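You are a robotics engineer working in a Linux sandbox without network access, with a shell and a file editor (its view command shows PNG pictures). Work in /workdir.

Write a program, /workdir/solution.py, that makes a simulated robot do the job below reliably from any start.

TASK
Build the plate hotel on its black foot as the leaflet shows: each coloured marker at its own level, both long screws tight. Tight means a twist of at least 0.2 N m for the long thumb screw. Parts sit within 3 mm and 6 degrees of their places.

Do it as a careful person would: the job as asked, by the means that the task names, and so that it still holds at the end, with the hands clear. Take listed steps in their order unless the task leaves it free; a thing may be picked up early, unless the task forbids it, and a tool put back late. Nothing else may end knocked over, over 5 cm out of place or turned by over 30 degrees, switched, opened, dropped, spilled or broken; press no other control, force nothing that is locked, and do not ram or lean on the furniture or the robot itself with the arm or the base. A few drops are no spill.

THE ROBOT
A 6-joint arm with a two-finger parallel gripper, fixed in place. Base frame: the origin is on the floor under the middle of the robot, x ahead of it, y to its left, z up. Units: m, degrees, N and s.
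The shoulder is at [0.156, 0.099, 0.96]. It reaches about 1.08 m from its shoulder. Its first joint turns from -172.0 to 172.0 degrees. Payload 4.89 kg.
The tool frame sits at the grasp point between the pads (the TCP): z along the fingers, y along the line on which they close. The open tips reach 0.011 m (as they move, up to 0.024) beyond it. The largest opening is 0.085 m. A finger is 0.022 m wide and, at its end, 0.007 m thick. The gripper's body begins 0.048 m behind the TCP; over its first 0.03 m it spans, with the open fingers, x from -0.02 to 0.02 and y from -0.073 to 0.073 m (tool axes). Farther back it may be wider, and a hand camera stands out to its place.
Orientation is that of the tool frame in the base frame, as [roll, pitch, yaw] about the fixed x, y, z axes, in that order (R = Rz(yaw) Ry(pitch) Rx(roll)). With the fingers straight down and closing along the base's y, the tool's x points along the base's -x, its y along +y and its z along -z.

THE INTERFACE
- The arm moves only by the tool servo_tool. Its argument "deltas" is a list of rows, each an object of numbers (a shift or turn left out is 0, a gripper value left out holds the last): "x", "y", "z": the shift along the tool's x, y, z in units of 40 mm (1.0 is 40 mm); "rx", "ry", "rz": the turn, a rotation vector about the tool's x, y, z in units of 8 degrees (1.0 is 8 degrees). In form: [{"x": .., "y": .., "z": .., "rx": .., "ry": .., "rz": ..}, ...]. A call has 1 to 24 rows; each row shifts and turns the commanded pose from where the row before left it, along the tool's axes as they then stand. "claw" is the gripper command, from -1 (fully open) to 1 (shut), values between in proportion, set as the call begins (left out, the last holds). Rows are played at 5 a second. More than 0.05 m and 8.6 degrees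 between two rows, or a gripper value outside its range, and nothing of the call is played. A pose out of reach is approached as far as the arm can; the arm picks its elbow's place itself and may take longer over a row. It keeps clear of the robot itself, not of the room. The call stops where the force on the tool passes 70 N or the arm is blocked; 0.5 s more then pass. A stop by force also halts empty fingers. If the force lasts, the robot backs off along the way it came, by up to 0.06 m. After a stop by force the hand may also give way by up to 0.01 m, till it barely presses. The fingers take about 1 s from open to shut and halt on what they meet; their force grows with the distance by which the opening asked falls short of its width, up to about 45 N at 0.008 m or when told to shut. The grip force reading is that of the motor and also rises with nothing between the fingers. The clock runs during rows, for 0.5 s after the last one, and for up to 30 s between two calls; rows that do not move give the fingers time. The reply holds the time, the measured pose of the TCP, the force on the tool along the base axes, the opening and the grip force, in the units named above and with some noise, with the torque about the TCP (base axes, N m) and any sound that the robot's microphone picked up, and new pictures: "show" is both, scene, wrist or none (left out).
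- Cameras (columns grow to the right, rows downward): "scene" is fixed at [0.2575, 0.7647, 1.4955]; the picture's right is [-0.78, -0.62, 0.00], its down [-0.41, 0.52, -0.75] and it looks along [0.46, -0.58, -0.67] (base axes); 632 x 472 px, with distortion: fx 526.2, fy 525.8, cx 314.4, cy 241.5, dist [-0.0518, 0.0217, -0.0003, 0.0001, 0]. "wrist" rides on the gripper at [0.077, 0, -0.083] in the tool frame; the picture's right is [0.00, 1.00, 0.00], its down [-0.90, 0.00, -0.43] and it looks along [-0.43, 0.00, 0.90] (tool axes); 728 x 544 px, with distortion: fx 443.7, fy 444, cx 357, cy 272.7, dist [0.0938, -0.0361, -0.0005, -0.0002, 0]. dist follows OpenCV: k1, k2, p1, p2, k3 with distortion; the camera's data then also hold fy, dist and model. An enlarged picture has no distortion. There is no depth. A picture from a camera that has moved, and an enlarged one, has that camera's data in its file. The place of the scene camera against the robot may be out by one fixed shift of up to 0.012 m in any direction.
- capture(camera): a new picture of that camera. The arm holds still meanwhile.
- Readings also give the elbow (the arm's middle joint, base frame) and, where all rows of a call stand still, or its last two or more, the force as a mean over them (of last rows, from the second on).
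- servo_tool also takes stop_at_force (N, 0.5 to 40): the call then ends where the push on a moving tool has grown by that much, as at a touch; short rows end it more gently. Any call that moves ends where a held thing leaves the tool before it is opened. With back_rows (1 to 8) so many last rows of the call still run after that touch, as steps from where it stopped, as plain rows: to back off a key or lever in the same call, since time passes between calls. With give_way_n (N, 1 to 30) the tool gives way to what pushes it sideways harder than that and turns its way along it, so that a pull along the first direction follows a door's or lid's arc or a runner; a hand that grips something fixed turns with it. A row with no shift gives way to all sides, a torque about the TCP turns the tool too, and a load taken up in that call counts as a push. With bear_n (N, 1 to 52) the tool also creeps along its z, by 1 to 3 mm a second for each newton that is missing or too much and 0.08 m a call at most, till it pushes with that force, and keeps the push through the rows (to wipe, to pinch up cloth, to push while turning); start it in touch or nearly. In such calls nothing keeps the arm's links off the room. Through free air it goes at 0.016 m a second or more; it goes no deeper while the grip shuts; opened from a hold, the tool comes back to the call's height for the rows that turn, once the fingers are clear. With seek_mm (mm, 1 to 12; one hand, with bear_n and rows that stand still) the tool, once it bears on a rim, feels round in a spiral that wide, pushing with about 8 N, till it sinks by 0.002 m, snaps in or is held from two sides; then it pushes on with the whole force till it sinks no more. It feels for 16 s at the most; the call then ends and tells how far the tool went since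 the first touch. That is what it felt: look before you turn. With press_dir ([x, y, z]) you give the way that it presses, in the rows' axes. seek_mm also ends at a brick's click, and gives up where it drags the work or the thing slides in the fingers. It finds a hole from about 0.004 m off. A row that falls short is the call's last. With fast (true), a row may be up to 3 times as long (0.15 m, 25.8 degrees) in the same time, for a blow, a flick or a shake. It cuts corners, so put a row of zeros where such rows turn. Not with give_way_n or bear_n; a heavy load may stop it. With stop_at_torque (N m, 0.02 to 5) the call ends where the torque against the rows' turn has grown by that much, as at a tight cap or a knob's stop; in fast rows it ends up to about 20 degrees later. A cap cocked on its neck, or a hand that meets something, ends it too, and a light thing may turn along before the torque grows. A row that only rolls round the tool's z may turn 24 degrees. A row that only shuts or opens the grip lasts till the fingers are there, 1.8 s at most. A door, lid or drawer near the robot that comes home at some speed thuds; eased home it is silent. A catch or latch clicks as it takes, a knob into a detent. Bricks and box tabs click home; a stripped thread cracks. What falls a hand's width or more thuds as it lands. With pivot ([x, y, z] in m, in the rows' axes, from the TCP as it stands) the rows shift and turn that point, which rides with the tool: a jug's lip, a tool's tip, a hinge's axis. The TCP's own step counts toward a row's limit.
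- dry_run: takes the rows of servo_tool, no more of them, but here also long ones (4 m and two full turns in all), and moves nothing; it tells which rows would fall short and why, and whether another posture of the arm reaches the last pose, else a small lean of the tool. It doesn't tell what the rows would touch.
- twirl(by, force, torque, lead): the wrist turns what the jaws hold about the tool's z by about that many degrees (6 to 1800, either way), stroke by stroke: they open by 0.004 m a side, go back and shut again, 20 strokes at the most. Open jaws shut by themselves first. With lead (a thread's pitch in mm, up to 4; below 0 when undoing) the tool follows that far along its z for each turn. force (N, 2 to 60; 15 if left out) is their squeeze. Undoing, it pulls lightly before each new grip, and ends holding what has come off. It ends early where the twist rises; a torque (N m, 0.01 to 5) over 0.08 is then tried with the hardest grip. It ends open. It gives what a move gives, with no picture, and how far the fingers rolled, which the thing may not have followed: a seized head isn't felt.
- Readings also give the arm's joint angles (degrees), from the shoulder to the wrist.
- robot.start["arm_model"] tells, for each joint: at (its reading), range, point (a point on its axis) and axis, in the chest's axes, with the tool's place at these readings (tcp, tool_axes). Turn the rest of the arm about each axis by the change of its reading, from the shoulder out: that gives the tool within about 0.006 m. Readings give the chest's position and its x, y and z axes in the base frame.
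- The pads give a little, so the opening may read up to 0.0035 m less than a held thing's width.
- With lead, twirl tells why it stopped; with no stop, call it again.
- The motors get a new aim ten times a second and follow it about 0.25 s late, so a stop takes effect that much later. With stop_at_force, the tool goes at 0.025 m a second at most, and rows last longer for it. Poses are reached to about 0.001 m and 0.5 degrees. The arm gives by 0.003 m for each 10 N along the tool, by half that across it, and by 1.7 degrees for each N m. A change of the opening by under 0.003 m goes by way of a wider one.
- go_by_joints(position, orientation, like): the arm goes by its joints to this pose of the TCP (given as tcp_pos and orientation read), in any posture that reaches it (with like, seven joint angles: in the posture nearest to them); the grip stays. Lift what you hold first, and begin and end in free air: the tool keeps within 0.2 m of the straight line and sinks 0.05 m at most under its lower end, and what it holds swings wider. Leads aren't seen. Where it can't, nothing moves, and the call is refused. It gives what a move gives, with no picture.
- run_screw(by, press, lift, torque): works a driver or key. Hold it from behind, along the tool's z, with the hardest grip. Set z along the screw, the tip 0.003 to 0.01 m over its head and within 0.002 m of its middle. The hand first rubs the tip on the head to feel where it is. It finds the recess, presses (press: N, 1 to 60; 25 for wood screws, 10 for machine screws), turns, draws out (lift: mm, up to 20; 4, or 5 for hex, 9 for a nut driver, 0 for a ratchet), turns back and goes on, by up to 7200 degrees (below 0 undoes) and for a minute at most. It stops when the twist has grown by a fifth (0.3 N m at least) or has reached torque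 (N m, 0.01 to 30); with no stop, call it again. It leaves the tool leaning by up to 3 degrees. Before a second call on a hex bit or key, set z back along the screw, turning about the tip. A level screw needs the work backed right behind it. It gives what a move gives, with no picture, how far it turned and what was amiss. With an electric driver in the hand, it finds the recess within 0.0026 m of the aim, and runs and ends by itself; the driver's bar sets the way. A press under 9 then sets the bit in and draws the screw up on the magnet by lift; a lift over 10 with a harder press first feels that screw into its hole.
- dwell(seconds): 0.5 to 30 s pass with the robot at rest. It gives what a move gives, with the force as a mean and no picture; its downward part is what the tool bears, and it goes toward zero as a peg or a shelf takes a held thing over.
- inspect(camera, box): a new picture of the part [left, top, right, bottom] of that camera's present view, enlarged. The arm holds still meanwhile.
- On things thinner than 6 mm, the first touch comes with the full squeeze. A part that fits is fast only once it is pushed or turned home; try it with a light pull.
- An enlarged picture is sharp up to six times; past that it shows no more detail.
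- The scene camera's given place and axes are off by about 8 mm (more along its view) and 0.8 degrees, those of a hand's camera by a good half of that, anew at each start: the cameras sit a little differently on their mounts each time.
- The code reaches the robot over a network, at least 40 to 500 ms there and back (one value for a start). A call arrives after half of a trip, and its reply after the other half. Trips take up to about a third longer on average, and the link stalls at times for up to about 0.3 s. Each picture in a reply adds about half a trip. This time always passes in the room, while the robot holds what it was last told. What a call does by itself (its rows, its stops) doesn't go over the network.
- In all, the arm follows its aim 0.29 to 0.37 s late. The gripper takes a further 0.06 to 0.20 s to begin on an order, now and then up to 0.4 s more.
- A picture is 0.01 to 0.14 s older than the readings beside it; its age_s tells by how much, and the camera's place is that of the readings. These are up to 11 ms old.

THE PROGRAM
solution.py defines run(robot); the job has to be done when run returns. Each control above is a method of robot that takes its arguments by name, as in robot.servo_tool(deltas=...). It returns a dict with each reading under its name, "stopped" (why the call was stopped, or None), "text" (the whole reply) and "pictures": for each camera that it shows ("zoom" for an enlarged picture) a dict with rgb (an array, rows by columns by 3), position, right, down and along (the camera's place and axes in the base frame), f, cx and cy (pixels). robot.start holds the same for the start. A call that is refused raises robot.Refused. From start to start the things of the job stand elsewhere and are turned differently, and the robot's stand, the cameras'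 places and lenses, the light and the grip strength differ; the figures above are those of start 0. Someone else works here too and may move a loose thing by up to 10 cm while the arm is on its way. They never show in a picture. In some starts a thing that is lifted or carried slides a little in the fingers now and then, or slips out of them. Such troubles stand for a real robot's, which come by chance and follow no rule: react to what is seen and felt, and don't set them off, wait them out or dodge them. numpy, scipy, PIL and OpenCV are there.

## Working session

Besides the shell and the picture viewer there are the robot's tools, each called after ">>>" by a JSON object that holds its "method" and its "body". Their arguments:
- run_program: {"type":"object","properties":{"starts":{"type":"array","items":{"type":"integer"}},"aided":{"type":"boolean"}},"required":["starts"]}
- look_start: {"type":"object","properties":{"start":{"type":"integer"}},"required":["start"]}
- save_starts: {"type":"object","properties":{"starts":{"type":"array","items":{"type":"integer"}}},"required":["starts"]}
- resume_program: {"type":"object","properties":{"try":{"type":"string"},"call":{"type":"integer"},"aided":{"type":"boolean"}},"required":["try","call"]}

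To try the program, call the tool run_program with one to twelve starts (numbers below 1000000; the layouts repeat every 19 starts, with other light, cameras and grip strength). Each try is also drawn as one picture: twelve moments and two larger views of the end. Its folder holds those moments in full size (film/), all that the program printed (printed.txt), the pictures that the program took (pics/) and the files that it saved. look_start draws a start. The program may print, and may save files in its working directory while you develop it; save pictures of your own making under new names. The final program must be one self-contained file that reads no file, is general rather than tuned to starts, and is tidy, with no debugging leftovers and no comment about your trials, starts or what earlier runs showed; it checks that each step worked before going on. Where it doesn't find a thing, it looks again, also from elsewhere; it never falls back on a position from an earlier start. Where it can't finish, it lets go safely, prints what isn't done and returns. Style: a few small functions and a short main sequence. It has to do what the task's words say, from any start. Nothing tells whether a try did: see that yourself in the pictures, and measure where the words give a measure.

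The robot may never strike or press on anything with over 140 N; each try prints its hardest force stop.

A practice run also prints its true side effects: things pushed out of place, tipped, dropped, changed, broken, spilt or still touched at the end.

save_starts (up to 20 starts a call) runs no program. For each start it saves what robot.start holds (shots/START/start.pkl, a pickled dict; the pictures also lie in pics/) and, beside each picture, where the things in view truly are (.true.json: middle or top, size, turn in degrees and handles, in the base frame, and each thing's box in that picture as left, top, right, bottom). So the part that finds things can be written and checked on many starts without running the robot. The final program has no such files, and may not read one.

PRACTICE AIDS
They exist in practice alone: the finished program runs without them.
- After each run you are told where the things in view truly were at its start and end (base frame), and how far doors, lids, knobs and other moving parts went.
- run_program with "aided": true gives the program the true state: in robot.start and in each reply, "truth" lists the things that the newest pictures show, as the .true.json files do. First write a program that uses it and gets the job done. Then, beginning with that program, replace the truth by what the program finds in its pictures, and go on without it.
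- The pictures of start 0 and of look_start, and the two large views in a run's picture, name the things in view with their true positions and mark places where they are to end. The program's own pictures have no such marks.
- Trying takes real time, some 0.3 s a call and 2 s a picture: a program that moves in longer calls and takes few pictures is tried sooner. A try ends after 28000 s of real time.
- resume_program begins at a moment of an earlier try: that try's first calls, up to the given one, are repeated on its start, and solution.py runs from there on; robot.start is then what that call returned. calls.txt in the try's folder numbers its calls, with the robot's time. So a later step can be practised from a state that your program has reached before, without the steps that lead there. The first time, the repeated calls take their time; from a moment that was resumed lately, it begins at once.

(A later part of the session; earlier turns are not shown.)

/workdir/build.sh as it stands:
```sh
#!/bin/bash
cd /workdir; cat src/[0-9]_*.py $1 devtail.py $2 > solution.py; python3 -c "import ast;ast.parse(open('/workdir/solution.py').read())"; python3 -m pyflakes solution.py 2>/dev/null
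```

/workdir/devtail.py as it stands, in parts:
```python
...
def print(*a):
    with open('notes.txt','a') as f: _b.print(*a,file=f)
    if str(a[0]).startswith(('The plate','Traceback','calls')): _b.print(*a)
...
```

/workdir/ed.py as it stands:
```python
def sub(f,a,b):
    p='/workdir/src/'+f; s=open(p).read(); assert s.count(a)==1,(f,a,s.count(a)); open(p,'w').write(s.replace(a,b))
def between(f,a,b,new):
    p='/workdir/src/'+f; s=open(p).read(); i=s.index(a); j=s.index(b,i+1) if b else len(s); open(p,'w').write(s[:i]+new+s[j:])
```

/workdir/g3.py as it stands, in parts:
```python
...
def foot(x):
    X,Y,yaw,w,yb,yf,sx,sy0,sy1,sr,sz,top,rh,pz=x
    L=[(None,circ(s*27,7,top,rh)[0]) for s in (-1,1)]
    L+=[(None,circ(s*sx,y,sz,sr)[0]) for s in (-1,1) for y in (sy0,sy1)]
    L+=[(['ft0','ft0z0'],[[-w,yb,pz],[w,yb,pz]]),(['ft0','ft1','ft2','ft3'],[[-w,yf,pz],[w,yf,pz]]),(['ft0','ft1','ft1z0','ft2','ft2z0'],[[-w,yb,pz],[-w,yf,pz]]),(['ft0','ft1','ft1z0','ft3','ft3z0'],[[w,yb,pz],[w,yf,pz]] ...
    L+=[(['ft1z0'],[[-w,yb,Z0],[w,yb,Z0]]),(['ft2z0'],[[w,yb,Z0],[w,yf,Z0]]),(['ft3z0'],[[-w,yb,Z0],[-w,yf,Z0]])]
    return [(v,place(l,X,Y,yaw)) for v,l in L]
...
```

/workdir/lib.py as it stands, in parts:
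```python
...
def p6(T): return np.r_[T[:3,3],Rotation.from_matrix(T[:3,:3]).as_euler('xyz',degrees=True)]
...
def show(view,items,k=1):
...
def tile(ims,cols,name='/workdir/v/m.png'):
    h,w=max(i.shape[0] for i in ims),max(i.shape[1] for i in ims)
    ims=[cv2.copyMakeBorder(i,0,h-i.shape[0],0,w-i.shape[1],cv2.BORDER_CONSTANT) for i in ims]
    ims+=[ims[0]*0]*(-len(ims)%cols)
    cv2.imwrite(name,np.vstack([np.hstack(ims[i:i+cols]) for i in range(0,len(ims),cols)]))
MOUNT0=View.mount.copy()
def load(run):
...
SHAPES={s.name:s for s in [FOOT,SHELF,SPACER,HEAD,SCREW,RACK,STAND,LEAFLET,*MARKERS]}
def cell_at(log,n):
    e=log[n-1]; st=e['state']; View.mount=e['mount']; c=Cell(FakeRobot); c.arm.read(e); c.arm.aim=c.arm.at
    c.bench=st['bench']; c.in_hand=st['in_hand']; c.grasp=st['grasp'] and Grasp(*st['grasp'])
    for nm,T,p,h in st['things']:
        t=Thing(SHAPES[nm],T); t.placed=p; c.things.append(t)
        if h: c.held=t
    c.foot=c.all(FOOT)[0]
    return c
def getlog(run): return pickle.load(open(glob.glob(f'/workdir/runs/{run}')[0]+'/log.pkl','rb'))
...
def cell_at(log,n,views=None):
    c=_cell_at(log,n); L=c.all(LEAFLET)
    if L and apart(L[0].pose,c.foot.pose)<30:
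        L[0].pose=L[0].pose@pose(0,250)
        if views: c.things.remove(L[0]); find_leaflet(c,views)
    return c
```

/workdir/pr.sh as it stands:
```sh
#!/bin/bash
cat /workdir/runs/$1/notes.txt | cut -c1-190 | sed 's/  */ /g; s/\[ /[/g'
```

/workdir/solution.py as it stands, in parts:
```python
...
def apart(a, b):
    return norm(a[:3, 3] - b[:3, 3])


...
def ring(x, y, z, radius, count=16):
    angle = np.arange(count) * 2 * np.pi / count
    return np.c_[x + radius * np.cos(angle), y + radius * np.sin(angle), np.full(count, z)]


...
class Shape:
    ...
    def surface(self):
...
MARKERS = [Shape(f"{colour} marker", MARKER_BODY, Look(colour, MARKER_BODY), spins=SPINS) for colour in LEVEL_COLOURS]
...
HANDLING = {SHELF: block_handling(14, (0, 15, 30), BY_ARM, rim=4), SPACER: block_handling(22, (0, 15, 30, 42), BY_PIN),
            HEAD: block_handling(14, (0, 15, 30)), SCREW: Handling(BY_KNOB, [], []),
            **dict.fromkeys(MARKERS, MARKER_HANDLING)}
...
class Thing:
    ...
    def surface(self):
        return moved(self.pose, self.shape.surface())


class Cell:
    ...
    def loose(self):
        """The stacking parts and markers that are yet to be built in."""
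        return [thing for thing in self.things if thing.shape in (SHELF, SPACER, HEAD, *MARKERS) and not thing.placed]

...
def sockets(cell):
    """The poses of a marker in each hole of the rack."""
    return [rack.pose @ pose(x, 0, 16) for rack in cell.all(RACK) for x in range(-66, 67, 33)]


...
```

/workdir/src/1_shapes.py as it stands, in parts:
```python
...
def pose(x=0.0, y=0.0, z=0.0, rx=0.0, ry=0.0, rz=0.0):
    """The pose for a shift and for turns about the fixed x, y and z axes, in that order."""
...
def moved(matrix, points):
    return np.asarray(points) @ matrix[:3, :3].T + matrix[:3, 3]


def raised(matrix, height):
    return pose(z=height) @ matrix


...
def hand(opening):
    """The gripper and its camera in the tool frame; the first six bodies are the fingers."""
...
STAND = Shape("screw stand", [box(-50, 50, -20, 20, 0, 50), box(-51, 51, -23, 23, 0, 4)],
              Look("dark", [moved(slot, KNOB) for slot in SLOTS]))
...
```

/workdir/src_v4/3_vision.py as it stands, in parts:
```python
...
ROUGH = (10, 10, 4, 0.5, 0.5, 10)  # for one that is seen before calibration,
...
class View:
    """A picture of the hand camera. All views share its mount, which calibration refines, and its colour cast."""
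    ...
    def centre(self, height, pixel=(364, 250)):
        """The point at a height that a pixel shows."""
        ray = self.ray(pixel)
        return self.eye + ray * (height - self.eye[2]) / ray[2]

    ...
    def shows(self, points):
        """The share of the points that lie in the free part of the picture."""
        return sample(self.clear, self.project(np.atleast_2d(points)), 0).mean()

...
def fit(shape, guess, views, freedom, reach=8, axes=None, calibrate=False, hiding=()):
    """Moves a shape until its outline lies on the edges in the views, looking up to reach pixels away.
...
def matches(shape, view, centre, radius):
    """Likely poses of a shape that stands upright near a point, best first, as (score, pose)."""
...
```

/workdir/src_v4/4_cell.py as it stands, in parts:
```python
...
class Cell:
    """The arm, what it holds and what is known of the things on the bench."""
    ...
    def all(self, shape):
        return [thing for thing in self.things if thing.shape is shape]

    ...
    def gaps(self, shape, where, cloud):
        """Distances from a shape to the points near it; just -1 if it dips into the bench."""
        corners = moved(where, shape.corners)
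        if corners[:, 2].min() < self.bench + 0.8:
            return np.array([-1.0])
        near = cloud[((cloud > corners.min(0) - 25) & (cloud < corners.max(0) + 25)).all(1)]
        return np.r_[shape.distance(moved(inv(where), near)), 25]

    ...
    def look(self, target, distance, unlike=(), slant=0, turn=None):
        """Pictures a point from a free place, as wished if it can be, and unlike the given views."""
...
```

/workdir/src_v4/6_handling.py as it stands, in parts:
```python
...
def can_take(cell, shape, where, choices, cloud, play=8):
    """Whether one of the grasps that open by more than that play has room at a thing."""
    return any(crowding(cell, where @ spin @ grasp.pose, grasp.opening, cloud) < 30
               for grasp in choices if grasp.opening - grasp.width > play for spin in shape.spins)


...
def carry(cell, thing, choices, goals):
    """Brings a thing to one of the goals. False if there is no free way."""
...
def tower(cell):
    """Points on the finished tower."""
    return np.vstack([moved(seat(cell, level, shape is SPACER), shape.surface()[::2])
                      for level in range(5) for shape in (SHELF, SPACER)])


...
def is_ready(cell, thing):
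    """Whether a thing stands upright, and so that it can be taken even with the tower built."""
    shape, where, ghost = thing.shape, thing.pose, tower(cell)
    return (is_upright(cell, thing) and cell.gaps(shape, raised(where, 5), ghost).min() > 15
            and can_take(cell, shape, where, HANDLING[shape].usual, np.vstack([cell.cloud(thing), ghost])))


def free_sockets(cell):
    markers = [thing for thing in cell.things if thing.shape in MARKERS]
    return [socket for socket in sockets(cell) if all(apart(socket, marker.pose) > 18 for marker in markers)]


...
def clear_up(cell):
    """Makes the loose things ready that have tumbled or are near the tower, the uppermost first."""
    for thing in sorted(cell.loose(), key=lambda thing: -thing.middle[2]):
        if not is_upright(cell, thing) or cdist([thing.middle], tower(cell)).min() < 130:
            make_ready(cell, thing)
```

```bash
cd /workdir && cat > t17.py <<'E'
import lib,warnings; warnings.simplefilter('ignore')
from lib import *
log,es,mk=load('023_start228')
c=cell_at(log,120); c.held=None
t=c.all(SHAPES['red marker'])[0]; sh=t.shape
cloud=np.vstack([c.cloud(t),tower(c)])
print(c.foot.pose.round(6), c.bench)
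for g in lib.TIPPING+lib.RAISING:
    w=pose(z=7.5,ry=90)
    z=[(moved(w@s@g.pose,hand(g.opening).corners)[:,2].min(),(w@s@g.pose)[2,2]) for s in sh.spins]
    print(g.cost,g.opening,max(z))
for xy in [(0,-150),(90,-150),(-300,0),(300,150)]:
  for turn in range(0,360,45):
    w=c.foot.pose@pose(*xy,rz=turn)@pose(z=7.5,ry=90)
    print(xy,turn,round(c.gaps(sh,raised(w,1),cloud).min(),1),can_take(c,sh,w,lib.TIPPING,cloud,0),can_take(c,sh,w,lib.RAISING,cloud))
E
python3 t17.py
```

```text
[[  0.    1.    0.  770. ]
 [ -1.    0.    0.   50. ]
 [  0.   -0.    1.  739.5]
 [  0.    0.    0.    1. ]] 739.487920964327
12.5 27 (np.float64(-1.3970459193458247), np.float64(-0.8191520442889917))
12.5 27 (np.float64(-1.3970459193458282), np.float64(-0.8191520442889915))
15.5 21 (np.float64(-1.6680229289377202), np.float64(-0.8191520442889917))
15.5 21 (np.float64(-1.6680229289377237), np.float64(-0.8191520442889915))
3.5 27 (np.float64(-28.7861713778049), np.float64(-0.5735764363510462))
3.5 27 (np.float64(1.778019496123445), np.float64(-0.5735764363510464))
6.5 21 (np.float64(-28.7861713778049), np.float64(-0.5735764363510462))
6.5 21 (np.float64(1.5882793513256743), np.float64(-0.5735764363510464))
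4.5 27 (np.float64(-3.6135343343587145), np.float64(-0.7071067811865476))
4.5 27 (np.float64(2.277725764999566), np.float64(-0.7071067811865478))
7.5 21 (np.float64(-3.6135343343587145), np.float64(-0.7071067811865476))
7.5 21 (np.float64(2.0438135354397957), np.float64(-0.7071067811865478))
(0, -150) 0 -0.5 False False
(0, -150) 45 -4.0 False False
(0, -150) 90 -4.8 False False
(0, -150) 135 -4.0 False False
(0, -150) 180 -0.5 False False
(0, -150) 225 0.1 False False
(0, -150) 270 -1.3 False False
(0, -150) 315 0.1 False False
(90, -150) 0 2.9 False True
(90, -150) 45 -0.0 False False
(90, -150) 90 -3.3 False False
(90, -150) 135 -4.4 False False
(90, -150) 180 -0.6 False False
(90, -150) 225 1.5 False False
(90, -150) 270 0.1 False True
(90, -150) 315 -0.8 False True
(-300, 0) 0 6.0 False False
(-300, 0) 45 7.2 False False
(-300, 0) 90 8.1 False False
(-300, 0) 135 1.1 False False
(-300, 0) 180 1.0 False False
(-300, 0) 225 1.1 False False
(-300, 0) 270 8.4 False False
(-300, 0) 315 7.0 False True
(300, 150) 0 0.4 False False
(300, 150) 45 -3.2 False False
(300, 150) 90 -5.5 False False
(300, 150) 135 -6.7 False False
(300, 150) 180 -1.3 False False
(300, 150) 225 0.2 False False
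(300, 150) 270 -3.4 False False
(300, 150) 315 -1.9 False False
```

```bash
cd /workdir && sed -i 's/; python3 -m pyflakes solution.py 2>\/dev\/null//' build.sh && python3 - <<'E'
from ed import *
between('6_handling.py','def free_sockets(cell):','def clear_up(cell):','''def free_sockets(cell, spared):
    taken = np.vstack([spared] + [thing.pose[:3, 3] for thing in cell.things if thing.shape in MARKERS])
    return [socket for socket in sockets(cell) if norm(taken - socket[:3, 3], axis=1).min() > 18]


def free_places(cell, thing, choices, stance, onward, spared):
    """Clear places near a thing, to which the grasps can bring it in a stance, and where the onward ones take it."""
    shape, cloud = thing.shape, np.vstack([cell.cloud(thing), tower(cell), spared])
    choices = [grasp for grasp in choices if min((stance @ spin @ grasp.pose)[2, 2] for spin in shape.spins) < -0.5]
    places = [cell.foot.pose @ pose(x, y) for x, y in product(range(-480, 481, 30), range(-150, 181, 30)) if choices]
    places.sort(key=lambda place: apart(place, thing.pose))
    poses = (place @ pose(rz=turn) @ stance for place, turn in product(places, range(0, 360, 45)))
    return list(islice((
        where for where in poses
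        if (abs(moved(inv(cell.foot.pose) @ where, shape.corners)[:, :2]) < (520, 210)).all()
        and cell.gaps(shape, raised(where, 1), cloud).min() > 18
        and can_take(cell, shape, raised(where, 3), choices, cloud, 0)
        and can_take(cell, shape, where, onward, cloud)), 24))


def improve(cell, thing, spared):
    """Brings a thing to where it is ready, or into a stance that leads on to that, clear of the spared points."""
    shape, cloud = thing.shape, cell.cloud()
    usual, makeshift, rests = HANDLING[shape]
    choices = [grasp for grasp in usual + makeshift if can_take(cell, shape, thing.pose, [grasp], cloud, 0)]
    if carry(cell, thing, choices, free_sockets(cell, spared) if shape in MARKERS
             else free_places(cell, thing, choices, pose(), usual[:2], spared)):
        return True
    for stance, onward in rests:
        if can_take(cell, shape, thing.pose, onward, cloud):
            break
        if carry(cell, thing, choices, free_places(cell, thing, choices, stance, onward, spared)):
            return True
    return False


def make_ready(cell, thing):
    """Moves a thing, or what is in its way, until it is ready."""
    while not is_ready(cell, thing):
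        gaps = {other: cdist(other.surface(), [thing.middle]).min() for other in cell.loose() if other.moves < 4}
        near = sorted((other for other in gaps if gaps[other] < 75), key=lambda other: (other is not thing, gaps[other]))
        round_it = np.vstack([ring(*thing.middle, radius) for radius in (20, 40, 60)])
        if not any(improve(cell, other, np.zeros(3) if other is thing else round_it) for other in near):
            return


''')
E
cat build.sh; (nohup python3 t13.py runs/023_* runs/019_start21[138] runs/020_* runs/019_start22[025] > o1.txt 2>&1 &)
for r in 229 237 238 239 240 244; do echo == $r; ./pr.sh 023_start$r | cut -c1-170 | grep -B4 -A5 "Looking again" | grep -v -E "^ (survey)"; done | head -170
```

```text
#!/bin/bash
cd /workdir; cat src/[0-9]_*.py $1 devtail.py $2 > solution.py; python3 -c "import ast;ast.parse(open('/workdir/solution.py').read())"
== 229
 blue marker [758.6 34.4 746.4 -174.7 90. 0. ]
 purple marker [647.9 75. 748.9 0. 0. -63.3]
[31] t=111.3 carry yellow marker [755.5 19.9 748.9 0. 0. -87.6] to [698.2 65.8 755.2 0. -0. -89.9] cost 2.0 [6.8 18.8 -69.7]
 confirm yellow marker [-0. 0. 0. 0. 0. -0.] 0.0
Looking again: the yellow marker is not where it should be.
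 lost ['yellow marker']
 marker yellow marker [755.4 -45.7 746.4 -89.2 90. 0. ] 0.75 3
[47] t=165.7 carry blue marker [758.6 34.4 746.4 -5.3 -90. 0. ] to [910.3 -239.8 746.4 0.1 -90. 0. ] cost 9.0 [-0. 0. 3.]
 confirm blue marker [-0. 0.4 -0.1 -0. 0. 0. ] 0.91
== 237
[279] t=632.5 carry shelf [607.1 -284.8 739.2 0. 0. -86.7] to [769.9 49.9 863.2 -0. 0. -90. ] cost 0.0 [-0. 0. 133.3]
 confirm shelf [0.7 -0.2 -0.2 0. -0. -0.1] 0.94
 gripped [-0.3 0.2 -0.2 -0. -0.1 0.1] 43.9
 [286] t=649.8 STOP: stopped in row 5: the held thing left the tool [0.6075, -0.286, 0.7878]
Looking again: the shelf could not be taken.
 lost ['shelf']
 [305] stray shelf [657.2 -285.1 750.4] [605.8 -288.1 739.2 0. 0. -86.6] 1.01
 is_there green marker [0.2 -0.5 0.2 0. -0. 0.1] 0.77
[309] t=713.8 carry shelf [605.8 -288.1 739.2 0. 0. -86.6] to [769.9 49.9 863.2 -0. 0. -90. ] cost 0.0 [-0. -0. -46.2]
== 238
[20] t=58.7 carry spacer [805.9 -4. 738.6 -0. -0. -10.7] to [709.7 340.1 738.6 0. 0. 0.1] cost 0.0 [-0. -0. -0.1]
 confirm spacer [-0.3 0.1 -0.4 0. -0. -0.1] 0.86
 gripped [-0.1 0.3 -1.1 0.2 -0.1 0.1] 44.0
 [30] t=105.0 STOP: stopped in row 8: the held thing left the tool [0.8058, -0.0038, 0.9518]
Looking again: the arm was stopped on its way.
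 lost ['spacer']
 [47] stray spacer [809. 13.6 762.9] [805.9 -1.8 738.6 0. 0. -10.6] 0.91
[47] t=146.5 carry spacer [805.9 -1.8 738.6 0. 0. -10.6] to [709.7 340.1 738.6 0. 0. 0.1] cost 0.0 [-0. -0. -0.1]
 confirm spacer [0.1 0.1 -0.4 0. -0. 0.1] 0.86
--
[140] t=347.4 carry shelf [479.6 -218.6 738.5 0. 0. -92. ] to [620.1 -50. 790.6 -0. 0. -89.9] cost 0.0 [0. 0. 132.]
 confirm shelf [1. -0.3 -0.1 -0. 0. -0.2] 0.94
 gripped [0. -0.3 -0.2 0.2 -0.3 0.3] 43.9
 [148] t=363.6 STOP: stopped in row 6: the held thing left the tool [0.4793, -0.2192, 0.7874]
Looking again: the shelf could not be taken.
 lost ['shelf']
 [166] stray shelf [532.1 -222.4 749.5] [479.9 -220. 738.6 0. 0. -92.9] 1.0
 is_there red marker [-0.1 0. 0.1 0. 0. 0. ] 0.9
[170] t=423.6 carry shelf [479.9 -220. 738.6 0. 0. -92.9] to [620.1 -50. 790.6 -0. 0. -89.9] cost 0.0 [-0. -0. -48.8]
--
[298] t=666.6 carry spacer [784.9 -428.5 738.6 -0. 0. 166.7] to [620.1 -50. 876.6 -0. 0. -89.9] cost 0.0 [0. 0. 26.5]
 confirm spacer [-0.3 0.1 -0.4 0. -0. -0.1] 0.85
 gripped [-0.3 0. -0.3 -0.1 -0.3 0.2] 44.2
 [307] t=685.4 STOP: stopped in row 9: the held thing left the tool [0.7801, -0.3956, 0.917]
Looking again: the arm was stopped on its way.
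 lost ['spacer']
 [325] stray spacer [784. -445. 763.7] [785. -429.1 738.6 0. 0. 167.1] 0.94
 is_there blue marker [-0.2 -0.1 0.3 0. 0. -0. ] 0.81
[329] t=741.1 carry spacer [785. -429.1 738.6 0. 0. 167.1] to [620.1 -50. 876.6 -0. 0. -89.9] cost 0.0 [-0. 0. 26.8]
== 239
[224] t=461.9 carry spacer [856.8 -453.5 739.4 0. -0. -85.1] to [669.9 -100.1 877.5 -0. -0. -90. ] cost 1.5 [-9.7 -11.5 -49.3]
 confirm spacer [-0.4 0.1 -0.4 -0. 0. 0.3] 0.86
 gripped [-0.7 -0.8 0.5 -0.3 -0. 0.3] 44.1
 [233] t=479.8 STOP: stopped in row 8: the held thing left the tool [0.8464, -0.4107, 0.9178]
Looking again: the arm was stopped on its way.
 lost ['spacer']
 [252] stray spacer [868.3 -446.2 764.5] [856.1 -448. 739.5 0. 0. -71. ] 0.86
 is_there blue marker [0.3 -0.1 -0.5 -0. 0. 0. ] 0.78
[256] t=542.9 carry spacer [856.1 -448. 739.5 0. 0. -71. ] to [669.9 -100.1 877.5 -0. -0. -90. ] cost 1.5 [-12.3 -8.7 -34.8]
--
 put spacer [-0.3 -0.7 -0.7] 0
 confirm spacer [0. -0.3 -0.5 -0. 0. 0.4] 0.77
[272] t=573.7 carry shelf [559.8 343.2 739.5 -0. 0. -96.8] to [669.9 -100.1 899.5 -0. -0. -90. ] cost 0.0 [-0. 0. -118.5]
 confirm shelf [-0.2 -0.1 0.1 0. -0. 0. ] 0.93
Looking again: the shelf could not be taken.
 lost ['shelf']
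 [298] stray shelf [613. 337.6 754.2] [559.8 343.2 739.5 0. 0. -96.8] 0.97
 is_there blue marker [0.7 -0.1 -0.1 -0. -0. -0. ] 0.79
[302] t=649.8 carry shelf [559.8 343.2 739.5 0. 0. -96.8] to [669.9 -100.1 899.5 -0. -0. -90. ] cost 0.0 [-0. 0. 61.5]
== 240
[199] t=416.6 carry blue marker [548.1 -115.9 756. 0. -0. -90. ] to [632.8 -13.3 877.9 -0. 0. -150.3] cost 2.0 [12.5 15.7 -50.7]
 confirm blue marker [0.1 0.1 -0. -0. -0. -0.3] 0.92
 gripped [0.1 0.4 0. -0.1 0.6 -0. ] 14.8
 [208] t=435.1 STOP: stopped in row 14: the held thing left the tool [0.5948, -0.0727, 0.9534]
Looking again: the arm was stopped on its way.
 lost ['blue marker']
 marker blue marker [464.4 -146.4 747.5 150.1 90. 0. ] 0.82 3
[223] t=471.8 carry blue marker [464.4 -146.4 747.5 150.1 90. 0. ] to [548.1 -116. 756. -0. 0. 45. ] cost 3.5 [19.4 52.5 -66.1]
 confirm blue marker [0. 0.1 -0. -0.1 -0. 0. ] 0.71
--
[258] t=546.0 carry spacer [767.7 -373.7 740. -0. 0. -14.4] to [669.9 -50. 878. -0. -0. -90. ] cost 0.0 [0. -0. 23.1]
 confirm spacer [0.4 -0.4 -0.3 0. 0. 0.1] 0.8
 gripped [0.2 -0.8 -0.4 0.2 -0.1 0.1] 44.1
 [267] t=565.9 STOP: stopped in row 11: the held thing left the tool [0.7551, -0.2711, 0.9438]
Looking again: the arm was stopped on its way.
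 lost ['spacer']
 [284] stray spacer [746.7 -382.1 778.1] [740.9 -377.4 762. 90. 0. 43. ] 0.84
[284] t=609.5 carry spacer [740.9 -377.4 762. 90. 0. 43. ] to [699.8 -410. 791. -135. 90. 0. ] cost 7.5 [0.2 25. 90.4]
 confirm spacer [0.9 -0.4 -0.3 -0. 0.1 -0. ] 0.95
--
 felt [3.7 4.2 11.9]
 hold [-8.7 -0.5 -10.9 -0.1 12.8 2.2] 0.33
 put spacer [0.1 0.4 11.9] 0
 felt [4.7 -2.3 11.7]
Looking again: the spacer would not go down.
 lost ['spacer']
 [361] stray spacer [724.4 -445.8 791.7] [716.9 -429.7 740. 0. 0. 135.1] 0.97
 is_there blue marker [-0. 0.1 -0.3 0. -0. 0. ] 0.8
[365] t=842.6 carry spacer [716.9 -429.7 740. 0. 0. 135.1] to [669.9 -50. 878. -0. -0. -90. ] cost 0.0 [-0. -0. -1.9]
--
[418] t=951.7 carry head block [635.6 -511.3 740. -0. 0. 8.4] to [669.9 -50. 914. -0. -0. -90. ] cost 0.0 [-0. -0. 60.1]
 confirm head block [-0.1 -0.3 -0.4 -0. 0. -0.1] 0.93
 gripped [-0.8 -0.3 -0.7 -0.2 -0. 0.2] 44.0
 [427] t=974.7 STOP: stopped in row 24: the held thing left the tool [0.6817, -0.085, 0.9707]
Looking again: the arm was stopped on its way.
 lost ['head block']
 [444] stray head block [701.2 -180.7 766.8] [709.5 -180.9 762. 90. 0. -50.9] 1.02
[444] t=1014.2 carry head block [709.5 -180.9 762. 90. 0. -50.9] to [669.9 -230. 791. 135. -90. 0. ] cost 7.5 [23.7 8.3 161.8]
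 confirm head block [-0.6 -0.1 0.1 0. -0.1 0. ] 0.98
--
 felt [4.7 -2.4 7. ]
 hold [-0. 0. 0. -0.1 0. 0. ] 0.63
 put head block [-0.6 0.7 6.9] 0
 felt [4.3 -2.7 4.3]
Looking again: the head block would not go down.
 lost ['head block']
 [522] stray head block [673.9 -237.6 797.5] [680.4 -243. 791. -45.5 -90. 0. ] 0.94
[522] t=1243.2 carry head block [680.4 -243. 791. -45.5 -90. 0. ] to [639.9 -230. 740. -0. -0. -135. ] cost 7.5 [-43.6 -12.5 -12.8]
 confirm head block [0.1 -0.1 -1.2 0.4 0. -0. ] 1.0
== 244
[146] t=362.9 carry spacer [789.1 159.8 740.1 0. 0. 40.2] to [620.1 0.2 806.1 -0. -0. -90. ] cost 0.0 [0. -0. 38.1]
 confirm spacer [0.6 0. -0.4 0. 0. 0.2] 0.92
 gripped [-0.3 -0.1 -0. 0. 0.1 -0.1] 44.1
 [156] t=386.1 STOP: stopped in row 8: the held thing left the tool [0.7738, 0.1386, 0.87]
Looking again: the arm was stopped on its way.
 lost ['spacer', 'screw stand']
 [174] stray spacer [809. 148.6 765. ] [804.7 144.3 740.1 0. 0. 66. ] 0.95
 is_there yellow marker [-0.3 0.1 -0.3 0. -0. 0. ] 0.93
[178] t=446.9 carry spacer [804.7 144.3 740.1 0. 0. 66. ] to [620.1 0.2 806.1 -0. -0. -90. ] cost 0.0 [-0. 0. 65.2]
--
[247] t=606.7 carry shelf [521.6 -312.1 740.1 0. -0. -97. ] to [620.1 0.2 864.1 -0. -0. -90. ] cost 0.0 [-0. 0. -49.]
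 confirm shelf [0.2 0.4 -0.2 0. 0. 0.1] 0.88
 gripped [0.1 0. 0. 0. -0. 0.1] 44.1
 [256] t=628.6 STOP: stopped in row 19: the held thing left the tool [0.6183, -0.0451, 0.9442]
Looking again: the arm was stopped on its way.
 lost ['shelf', 'screw stand']
 [274] stray shelf [656.3 -142.6 749.9] [600.2 -138.1 740.1 0. 0. -93.8] 0.98
 is_there green marker [0.9 1.2 -1. -0. -0. 0. ] 0.75
[278] t=690.0 carry shelf [600.2 -138.1 740.1 0. 0. -93.8] to [620.1 0.2 864.1 -0. -0. -90. ] cost 0.0 [0. 0. 114.5]
--
[382] t=955.9 carry screw [710.6 378.2 924.6 -2.2 0. 179.1] to [625.8 25.3 933.7 0. 0. 119.5] cost 6.0 [-57. -23.5 163. ]
 confirm screw [0.7 0.2 0.1 -0.1 0.3 -0. ] 0.7
 gripped [1.3 -1.4 -0.4 0.4 -0.3 -0. ] 26.599999999999998
 [390] t=974.1 STOP: stopped in row 11: the held thing left the tool [0.6979, 0.3765, 0.9866]
Looking again: the screw could not be taken.
 is_there screw [-0. -0. 0. -0. -0. 0.] 0.0
 lost ['screw', 'screw stand']
 [412] stray screw [715.7 374.6 840.3] [707.1 384.7 924.7 0.2 0.8 169.7] 0.7
 [420] stray screw [714.7 302.1 839.9] [702.4 318.3 924.6 0.2 -1.5 44.8] 0.66
```

```bash
cd /workdir && ./pr.sh 023_start240 | cut -c1-170 | sed -n '/^\[284\]/,/^\[365\]/p;/^\[444\]/,/carry screw/p'; echo; ./pr.sh 023_start244 | cut -c1-170 | sed -n '/^\[382\]/,$p'; python3 - <<'E'
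from lib import *
log=getlog('023_start239')
for i in range(274,284):
    e=log[i]; print(i+1,e['call'],{k:v for k,v in e['kw'].items() if k!='deltas'},e['tcp_pos'],e['opening'],e['ft_force'],e['stopped'])
E
```

```text
[284] t=609.5 carry spacer [740.9 -377.4 762. 90. 0. 43. ] to [699.8 -410. 791. -135. 90. 0. ] cost 7.5 [0.2 25. 90.4]
 confirm spacer [0.9 -0.4 -0.3 -0. 0.1 -0. ] 0.95
 gripped [-0.1 0.2 -0.7 -0.3 0.1 -0.2] 22.2
 hold [-0.4 -0.2 -0.4 -0.3 -0.5 0.2] 0.86
 put spacer [-0.4 -0.9 -1.1] 0
 confirm spacer [0.3 0.8 -0.4 -0.4 -0. 0. ] 0.82
[302] t=649.7 carry spacer [699.5 -410.9 790.7 7.9 90. 143.3] to [729.8 -410. 740. -0. -0. -135. ] cost 4.2 [-47.9 -1.8 -1.6]
 confirm spacer [-0. 0.7 -1.9 0.3 -0. -0. ] 0.9
 gripped [0.4 -0.3 0.8 -0.3 -0.1 0.2] 43.9
 hold [4. -0.4 -4.2 0.1 3.2 -0.8] 0.15
 put spacer [-0. 1. 12.8] 0
 felt [2. 6.4 12.9]
 hold [-9.4 -0.5 -11.8 0.3 13.7 2.8] 0.33
 put spacer [0.3 -0.4 12.8] 0
 felt [3.1 4.1 12.4]
 hold [-9.1 -0.5 -11.8 -0.2 14.2 2.4] 0.32
 put spacer [0.6 0. 12.3] 0
 felt [3.7 4.2 11.9]
 hold [-8.7 -0.5 -10.9 -0.1 12.8 2.2] 0.33
 put spacer [0.1 0.4 11.9] 0
 felt [4.7 -2.3 11.7]
Looking again: the spacer would not go down.
 lost ['spacer']
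 [361] stray spacer [724.4 -445.8 791.7] [716.9 -429.7 740. 0. 0. 135.1] 0.97
 survey: missing []
 is_there blue marker [-0. 0.1 -0.3 0. -0. 0. ] 0.8
[365] t=842.6 carry spacer [716.9 -429.7 740. 0. 0. 135.1] to [669.9 -50. 878. -0. -0. -90. ] cost 0.0 [-0. -0. -1.9]
[444] t=1014.2 carry head block [709.5 -180.9 762. 90. 0. -50.9] to [669.9 -230. 791. 135. -90. 0. ] cost 7.5 [23.7 8.3 161.8]
 confirm head block [-0.6 -0.1 0.1 0. -0.1 0. ] 0.98
 gripped [-0.1 -0.8 -0.3 -0.2 -0.4 -0.3] 14.0
 hold [-0.6 -0.1 0.2 0.1 0. -0. ] 1.0
 put head block [0.4 -0. -0.7] 0
 confirm head block [-0.2 -0.4 0.2 0.1 0. -0. ] 0.93
 is_there purple marker [0.2 -0.3 -0.7 0. -0. 0. ] 0.7
[464] t=1064.8 carry head block [670.3 -229.8 790.8 6.3 -90. 128.8] to [669.9 -50. 914. -0. -0. -90. ] cost 7.5 [44.6 6.7 -6.8]
 confirm head block [-0.2 0.8 0.1 -0.3 -0. 0. ] 0.88
 gripped [0. -0. 0.4 -0.1 -0.1 -0.1] 44.1
 hold [0.7 -0. -0.1 0. 0. -0.1] 0.65
 put head block [-0.3 -0.8 6.9] 0
 felt [4.6 -3.6 6.8]
 hold [0.1 -0. 0. 0.1 -0.1 0.1] 0.62
 put head block [0.3 -0.5 6.8] 0
 felt [1. 5. 6.7]
 hold [0. -0. 0.1 0.1 0. 0. ] 0.63
 put head block [0. -0.4 6.9] 0
 felt [4.7 -2.4 7. ]
 hold [-0. 0. 0. -0.1 0. 0. ] 0.63
 put head block [-0.6 0.7 6.9] 0
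 felt [4.3 -2.7 4.3]
Looking again: the head block would not go down.
 lost ['head block']
 [522] stray head block [673.9 -237.6 797.5] [680.4 -243. 791. -45.5 -90. 0. ] 0.94
 survey: missing []
[522] t=1243.2 carry head block [680.4 -243. 791. -45.5 -90. 0. ] to [639.9 -230. 740. -0. -0. -135. ] cost 7.5 [-43.6 -12.5 -12.8]
 confirm head block [0.1 -0.1 -1.2 0.4 0. -0. ] 1.0
 gripped [0.1 0.3 0.6 -0.4 -0.1 0.1] 44.0
 hold [-0.2 -0.1 0.7 0. 0.1 0.3] 0.97
 put head block [-0.4 -0.6 -0.3] 0
 confirm head block [0.6 -0.1 -0.3 0. -0. -0.4] 1.0
 is_there purple marker [0.2 -0. -0.4 0. 0. -0. ] 0.77
[544] t=1290.5 carry head block [639.4 -230.4 739.7 0. -0. -135.4] to [669.9 -50. 914. -0. -0. -90. ] cost 0.0 [0. -0. -101.3]
 confirm head block [0.3 -0. -0.2 0. 0. 0.1] 0.99
 gripped [-0.3 0.1 -1.3 -0.4 0.4 0.1] 43.8
 hold [0.1 -0.1 -0.3 -0.1 -0.7 -0.1] 0.97
 put head block [-0.4 0. 3.4] 0
 felt [3.5 -2.3 -0.7]
 confirm head block [1.9 1.4 -0.3 0. 0. 0.2] 0.99
[562] t=1337.7 carry screw [791.8 338.2 925. -0. -0. -73. ] to [678.2 -24.9 933.7 0. 0. -74.8] cost 6.0 [27.6 55.7 -57.7]

[382] t=955.9 carry screw [710.6 378.2 924.6 -2.2 0. 179.1] to [625.8 25.3 933.7 0. 0. 119.5] cost 6.0 [-57. -23.5 163. ]
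 confirm screw [0.7 0.2 0.1 -0.1 0.3 -0. ] 0.7
 gripped [1.3 -1.4 -0.4 0.4 -0.3 -0. ] 26.599999999999998
 [390] t=974.1 STOP: stopped in row 11: the held thing left the tool [0.6979, 0.3765, 0.9866]
Looking again: the screw could not be taken.
 is_there screw [-0. -0. 0. -0. -0. 0.] 0.0
 lost ['screw', 'screw stand']
 [412] stray screw [715.7 374.6 840.3] [707.1 384.7 924.7 0.2 0.8 169.7] 0.7
 [420] stray screw [714.7 302.1 839.9] [702.4 318.3 924.6 0.2 -1.5 44.8] 0.66
 survey: missing []
 is_there purple marker [-0.7 -1.1 -0.6 0. 0. -0. ] 0.89
[424] t=1070.1 carry screw [702.4 318.3 924.6 1.5 0.2 -45.2] to [625.8 25.3 933.7 -0. -0. -75.5] cost 6.0 [49.6 40. -27. ]
 confirm screw [0.5 -0. 0.2 0. 0.2 -0. ] 0.64
 gripped [0.4 -0.2 0. -0.1 -0.1 -0.5] 26.599999999999998
 tip [-0.7 -2.6 0. -0.8 0.2 -0. ] 0.84
 head [0.3 -0.5 -0. 0. -0. 0. ] 1.0
 inserted [-0.1 -0.9 -0.2]
 confirm screw [1.3 -0.3 -0. 0. 0. -0. ] 0.62
 twirl 1060.0 7 [1.5 1.8 -2.2] None
 twirl 680.0 6 [1.3 1.7 -2.6] it turns too hard, or the strokes slip, at about 0.28 N m
 twirl 7.0 2 [1.4 1.7 -2.4] the twist at the wrist rose to the torque asked for
[453] t=1284.3 carry screw [707.1 384.7 924.7 0.5 -0.7 -55.3] to [625.4 -28.7 933.8 -0. -0. -75.5] cost 6.0 [39.4 48.6 -41.8]
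 confirm screw [0.8 -0. 0.2 0. 0.3 -0. ] 0.69
 gripped [0.4 -0.4 -0.3 0.1 0.2 0.1] 26.5
 tip [5.1 1.8 0.1 0.5 -1.5 -0. ] 0.82
 head [0. -0. -0. -0. -0. -0.] 1.0
 inserted [-1.1 -1.3 18.1]
 tip [-0.1 0.6 0. 0.2 0. -0. ] 0.82
 head [0.1 -0. -0. -0. -0. -0. ] 1.0
 inserted [1.3 -0.5 1.6]
 confirm screw [1.9 1. -0. -0. 0. -0. ] 0.66
 twirl 1070.0 7 [1.6 1.4 -2.1] None
 twirl 739.0 7 [1.7 1.8 -3. ] the twist at the wrist rose to the torque asked for
 twirl 7.0 2 [1.7 1.7 -2.9] the twist at the wrist rose to the torque asked for
The plate hotel is built.
calls 493 sim 1527.7 real 3312 cpu 105
275 servo_tool {} [0.5578, 0.3425, 0.7934] 0.0554 [-0.5, -0.2, -0.1] None
276 servo_tool {} [0.5604, 0.3425, 0.7912] 0.0554 [0.4, 0.7, -0.3] None
277 servo_tool {} [0.5601, 0.343, 0.7926] 0.0554 [0.4, 0.2, -0.5] None
278 servo_tool {'stop_at_force': 5} [0.5581, 0.3448, 0.7614] 0.0554 [0.0, 0.0, 0.4] None
279 servo_tool {'claw': -0.3176470588235294} [0.5581, 0.3447, 0.7615] 0.0554 [0.7, 0.4, 0.3] None
280 servo_tool {} [0.5581, 0.345, 0.8066] 0.0554 [-0.3, 0.0, 0.3] None
281 servo_tool {'claw': -1.0} [0.4996, 0.4705, 1.1528] 0.0851 [-0.3, -0.4, -0.7] None
282 servo_tool {'show': 'wrist'} [0.4997, 0.4703, 1.1525] 0.0851 [-0.5, -0.5, 1.1] None
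283 servo_tool {'claw': -1.0} [0.7424, 0.1234, 1.2368] 0.0851 [0.2, -0.6, 1.0] None
284 servo_tool {'claw': -1.0} [0.7433, 0.1206, 1.2379] 0.0851 [-0.8, -0.6, 0.5] None
```

```bash
cd /workdir && ./pr.sh 023_start244 | head -36 | cut -c1-150; grep -L "screw stand \[" runs/023_*/notes.txt; cat > t18.py <<'E'
import lib
from lib import *
log,es,mk=load('023_start244')
V=[mk(i) for i,(m,e) in enumerate(es) if m<=12]
View.mount=MOUNT0
c=Cell(FakeRobot); knobs=np.vstack(STAND.look.bodies)
for mount in (MOUNT0,log[-1]['mount']):
  View.mount=mount
  for v in V:
    for s,g in matches(STAND,v,v.centre(740),400)[:4]:
        w,q=fit(STAND,g,[v],ROUGH,10); print(v.n,round(s,2),p6(g),round(v.shows(moved(g,knobs)),2),round(q,2))
tile([show(v,[]) for v in V[1:5]],2)
E
python3 t18.py | awk '$NF>0.5'
```

```text
 calibrated [620.1 0.2 740.1 -0. -0. -90. ] 0.98
 [26] stray screw [720.3 383.2 892.1] [710.6 378.2 924.6 -2.1 0.6 -165.9] 0.7
 [34] stray screw [727.1 343.9 841.1] False 0.0
 [42] stray screw [864.1 -658.3 839.5] [693. -493.9 785. -176.3 -11.6 127.9] 0.69
 marker red marker [429.8 -73.6 750.1 0. 0. -4.6] 0.96 0
 marker yellow marker [441.2 51.9 750.1 0. 0. -33.6] 0.86 0
 marker green marker [416.8 -234.6 750.1 0. 0. 179.5] 0.99 2
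 marker blue marker [552.9 55.1 750.1 0. 0. -87. ] 0.87 0
 marker purple marker [430.7 15.5 750.1 0. 0. -40.7] 0.96 0
 survey: missing []
 foot [620.1 0.2 740.1 -0. -0. -90. ]
 leaflet [873.2 -16.9 740.1 0. -0. -89.6]
 shelf [492.7 169.3 740.1 -0. 0. -95.4]
 shelf [502.4 460.1 740.1 -0. -0. -90.8]
 shelf [496.2 300.3 740.1 -0. 0. -90.3]
 shelf [489.5 -159.7 740.1 -0. -0. -90. ]
 shelf [521.6 -312.1 740.1 0. -0. -97. ]
 spacer [789.1 159.8 740.1 0. 0. 40.2]
 spacer [825.6 312.7 740.1 -0. 0. -68.7]
 spacer [749.2 -143.9 740.1 0. -0. -106.3]
 spacer [654.4 -449.1 740.1 0. 0. -90.4]
 head block [472. -468.9 740.1 -0. 0. -117.3]
 rack [498. 0.2 739.8 -0. 0. 90. ]
 screw [710.6 378.2 924.6 -2.1 0.6 -165.9]
 screw [693. -493.9 785. -176.3 -11.6 127.9]
 red marker [429.8 -73.6 750.1 0. 0. -4.6]
 yellow marker [441.2 51.9 750.1 0. 0. -33.6]
 green marker [416.8 -234.6 750.1 0. 0. 179.5]
 blue marker [552.9 55.1 750.1 0. 0. -87. ]
 purple marker [430.7 15.5 750.1 0. 0. -40.7]
[46] t=161.0 carry blue marker [552.9 55.1 750.1 0. 0. -102. ] to [498. 66.2 755.8 0. -0. -90. ] cost 2.0 [3.1 19.8 -81. ]
 confirm blue marker [0.8 0.2 -0. -0. -0. -0.3] 0.89
 gripped [-0.3 0.4 -1.6 0.1 0. 0. ] 14.6
 hold [-0.1 0. -0.3 -0.1 0.3 -0. ] 1.0
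 put blue marker [0. -0. -0.] 0
 confirm blue marker [0.6 -0. -0. -0. -0. -0. ] 1.0
runs/023_start244/notes.txt
```

View /workdir/v/m.png

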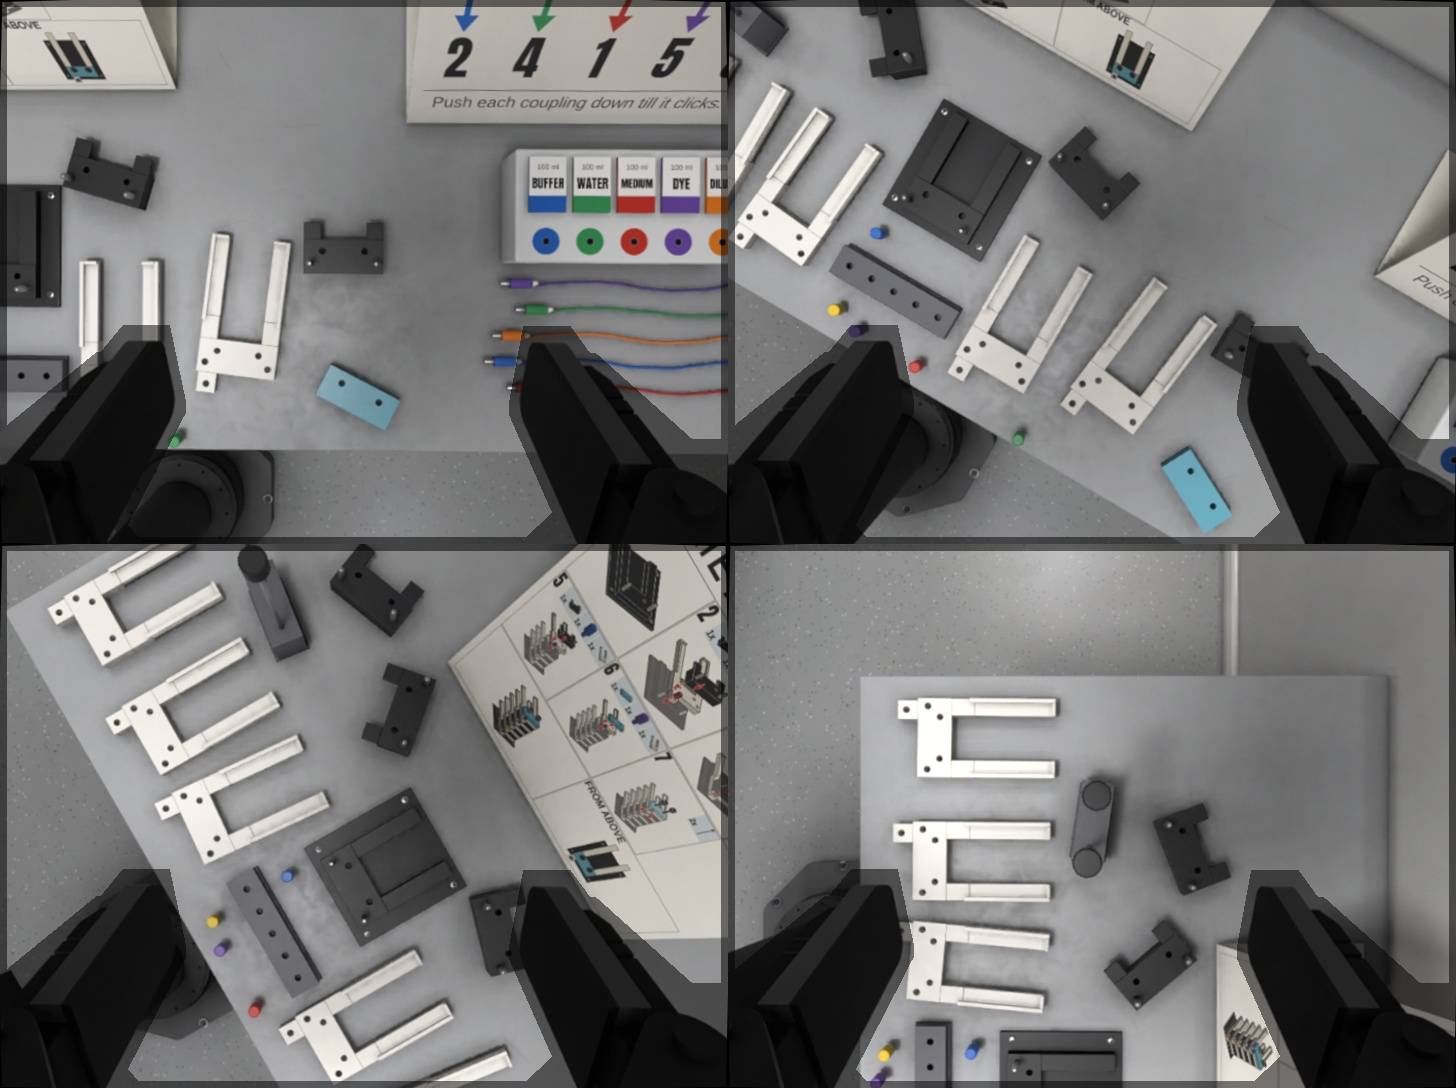

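```bash
cd /workdir && cat > t19.py <<'E'
import lib
from lib import *
log,es,mk=load('023_start240')
ims=[]
for i,(m,e) in enumerate(es):
    if 302<m<325:
        v=mk(i); c=cell_at(log,m); print(m,e['opening'])
        t=c.held
        w=v.tool@c.in_hand if e['opening']<0.05 else t.pose
        ims.append(show(v,[(t.shape,w,m)]))
tile(ims[:4],2)
E
python3 t19.py; cat o1.txt
```

```text
305 0.0563
313 0.044
320 0.0437
023_start228 0 21
    move spacer [939.2 157.3 739.5] tilt 0 -> [ 860.1 -219.9  739.5] tilt 0 lean 0 w 44 56 crowd 5.1 0.5s
    move blue marker [858.9  62.8 754.7] tilt 0 -> [648.1 115.9 755.4] tilt 0 lean 20 w 15 27 crowd 1.9 7.7s
    move red marker [573.4  -7.9 754.5] tilt 180 -> [ 650.1 -340.   747. ] tilt 90 lean 125 w 15 27 crowd 1.7 0.7s
    move red marker [ 650.1 -340.   747. ] tilt 90 -> [648.1 -16.1 755.4] tilt 0 lean 45 w 15 27 crowd 3.7 1.8s
    build screw cost 6.0 w 26 38 crowd 1.5
    build screw cost 6.0 w 26 38 crowd 1.4
   done 40
023_start229 1 21
```

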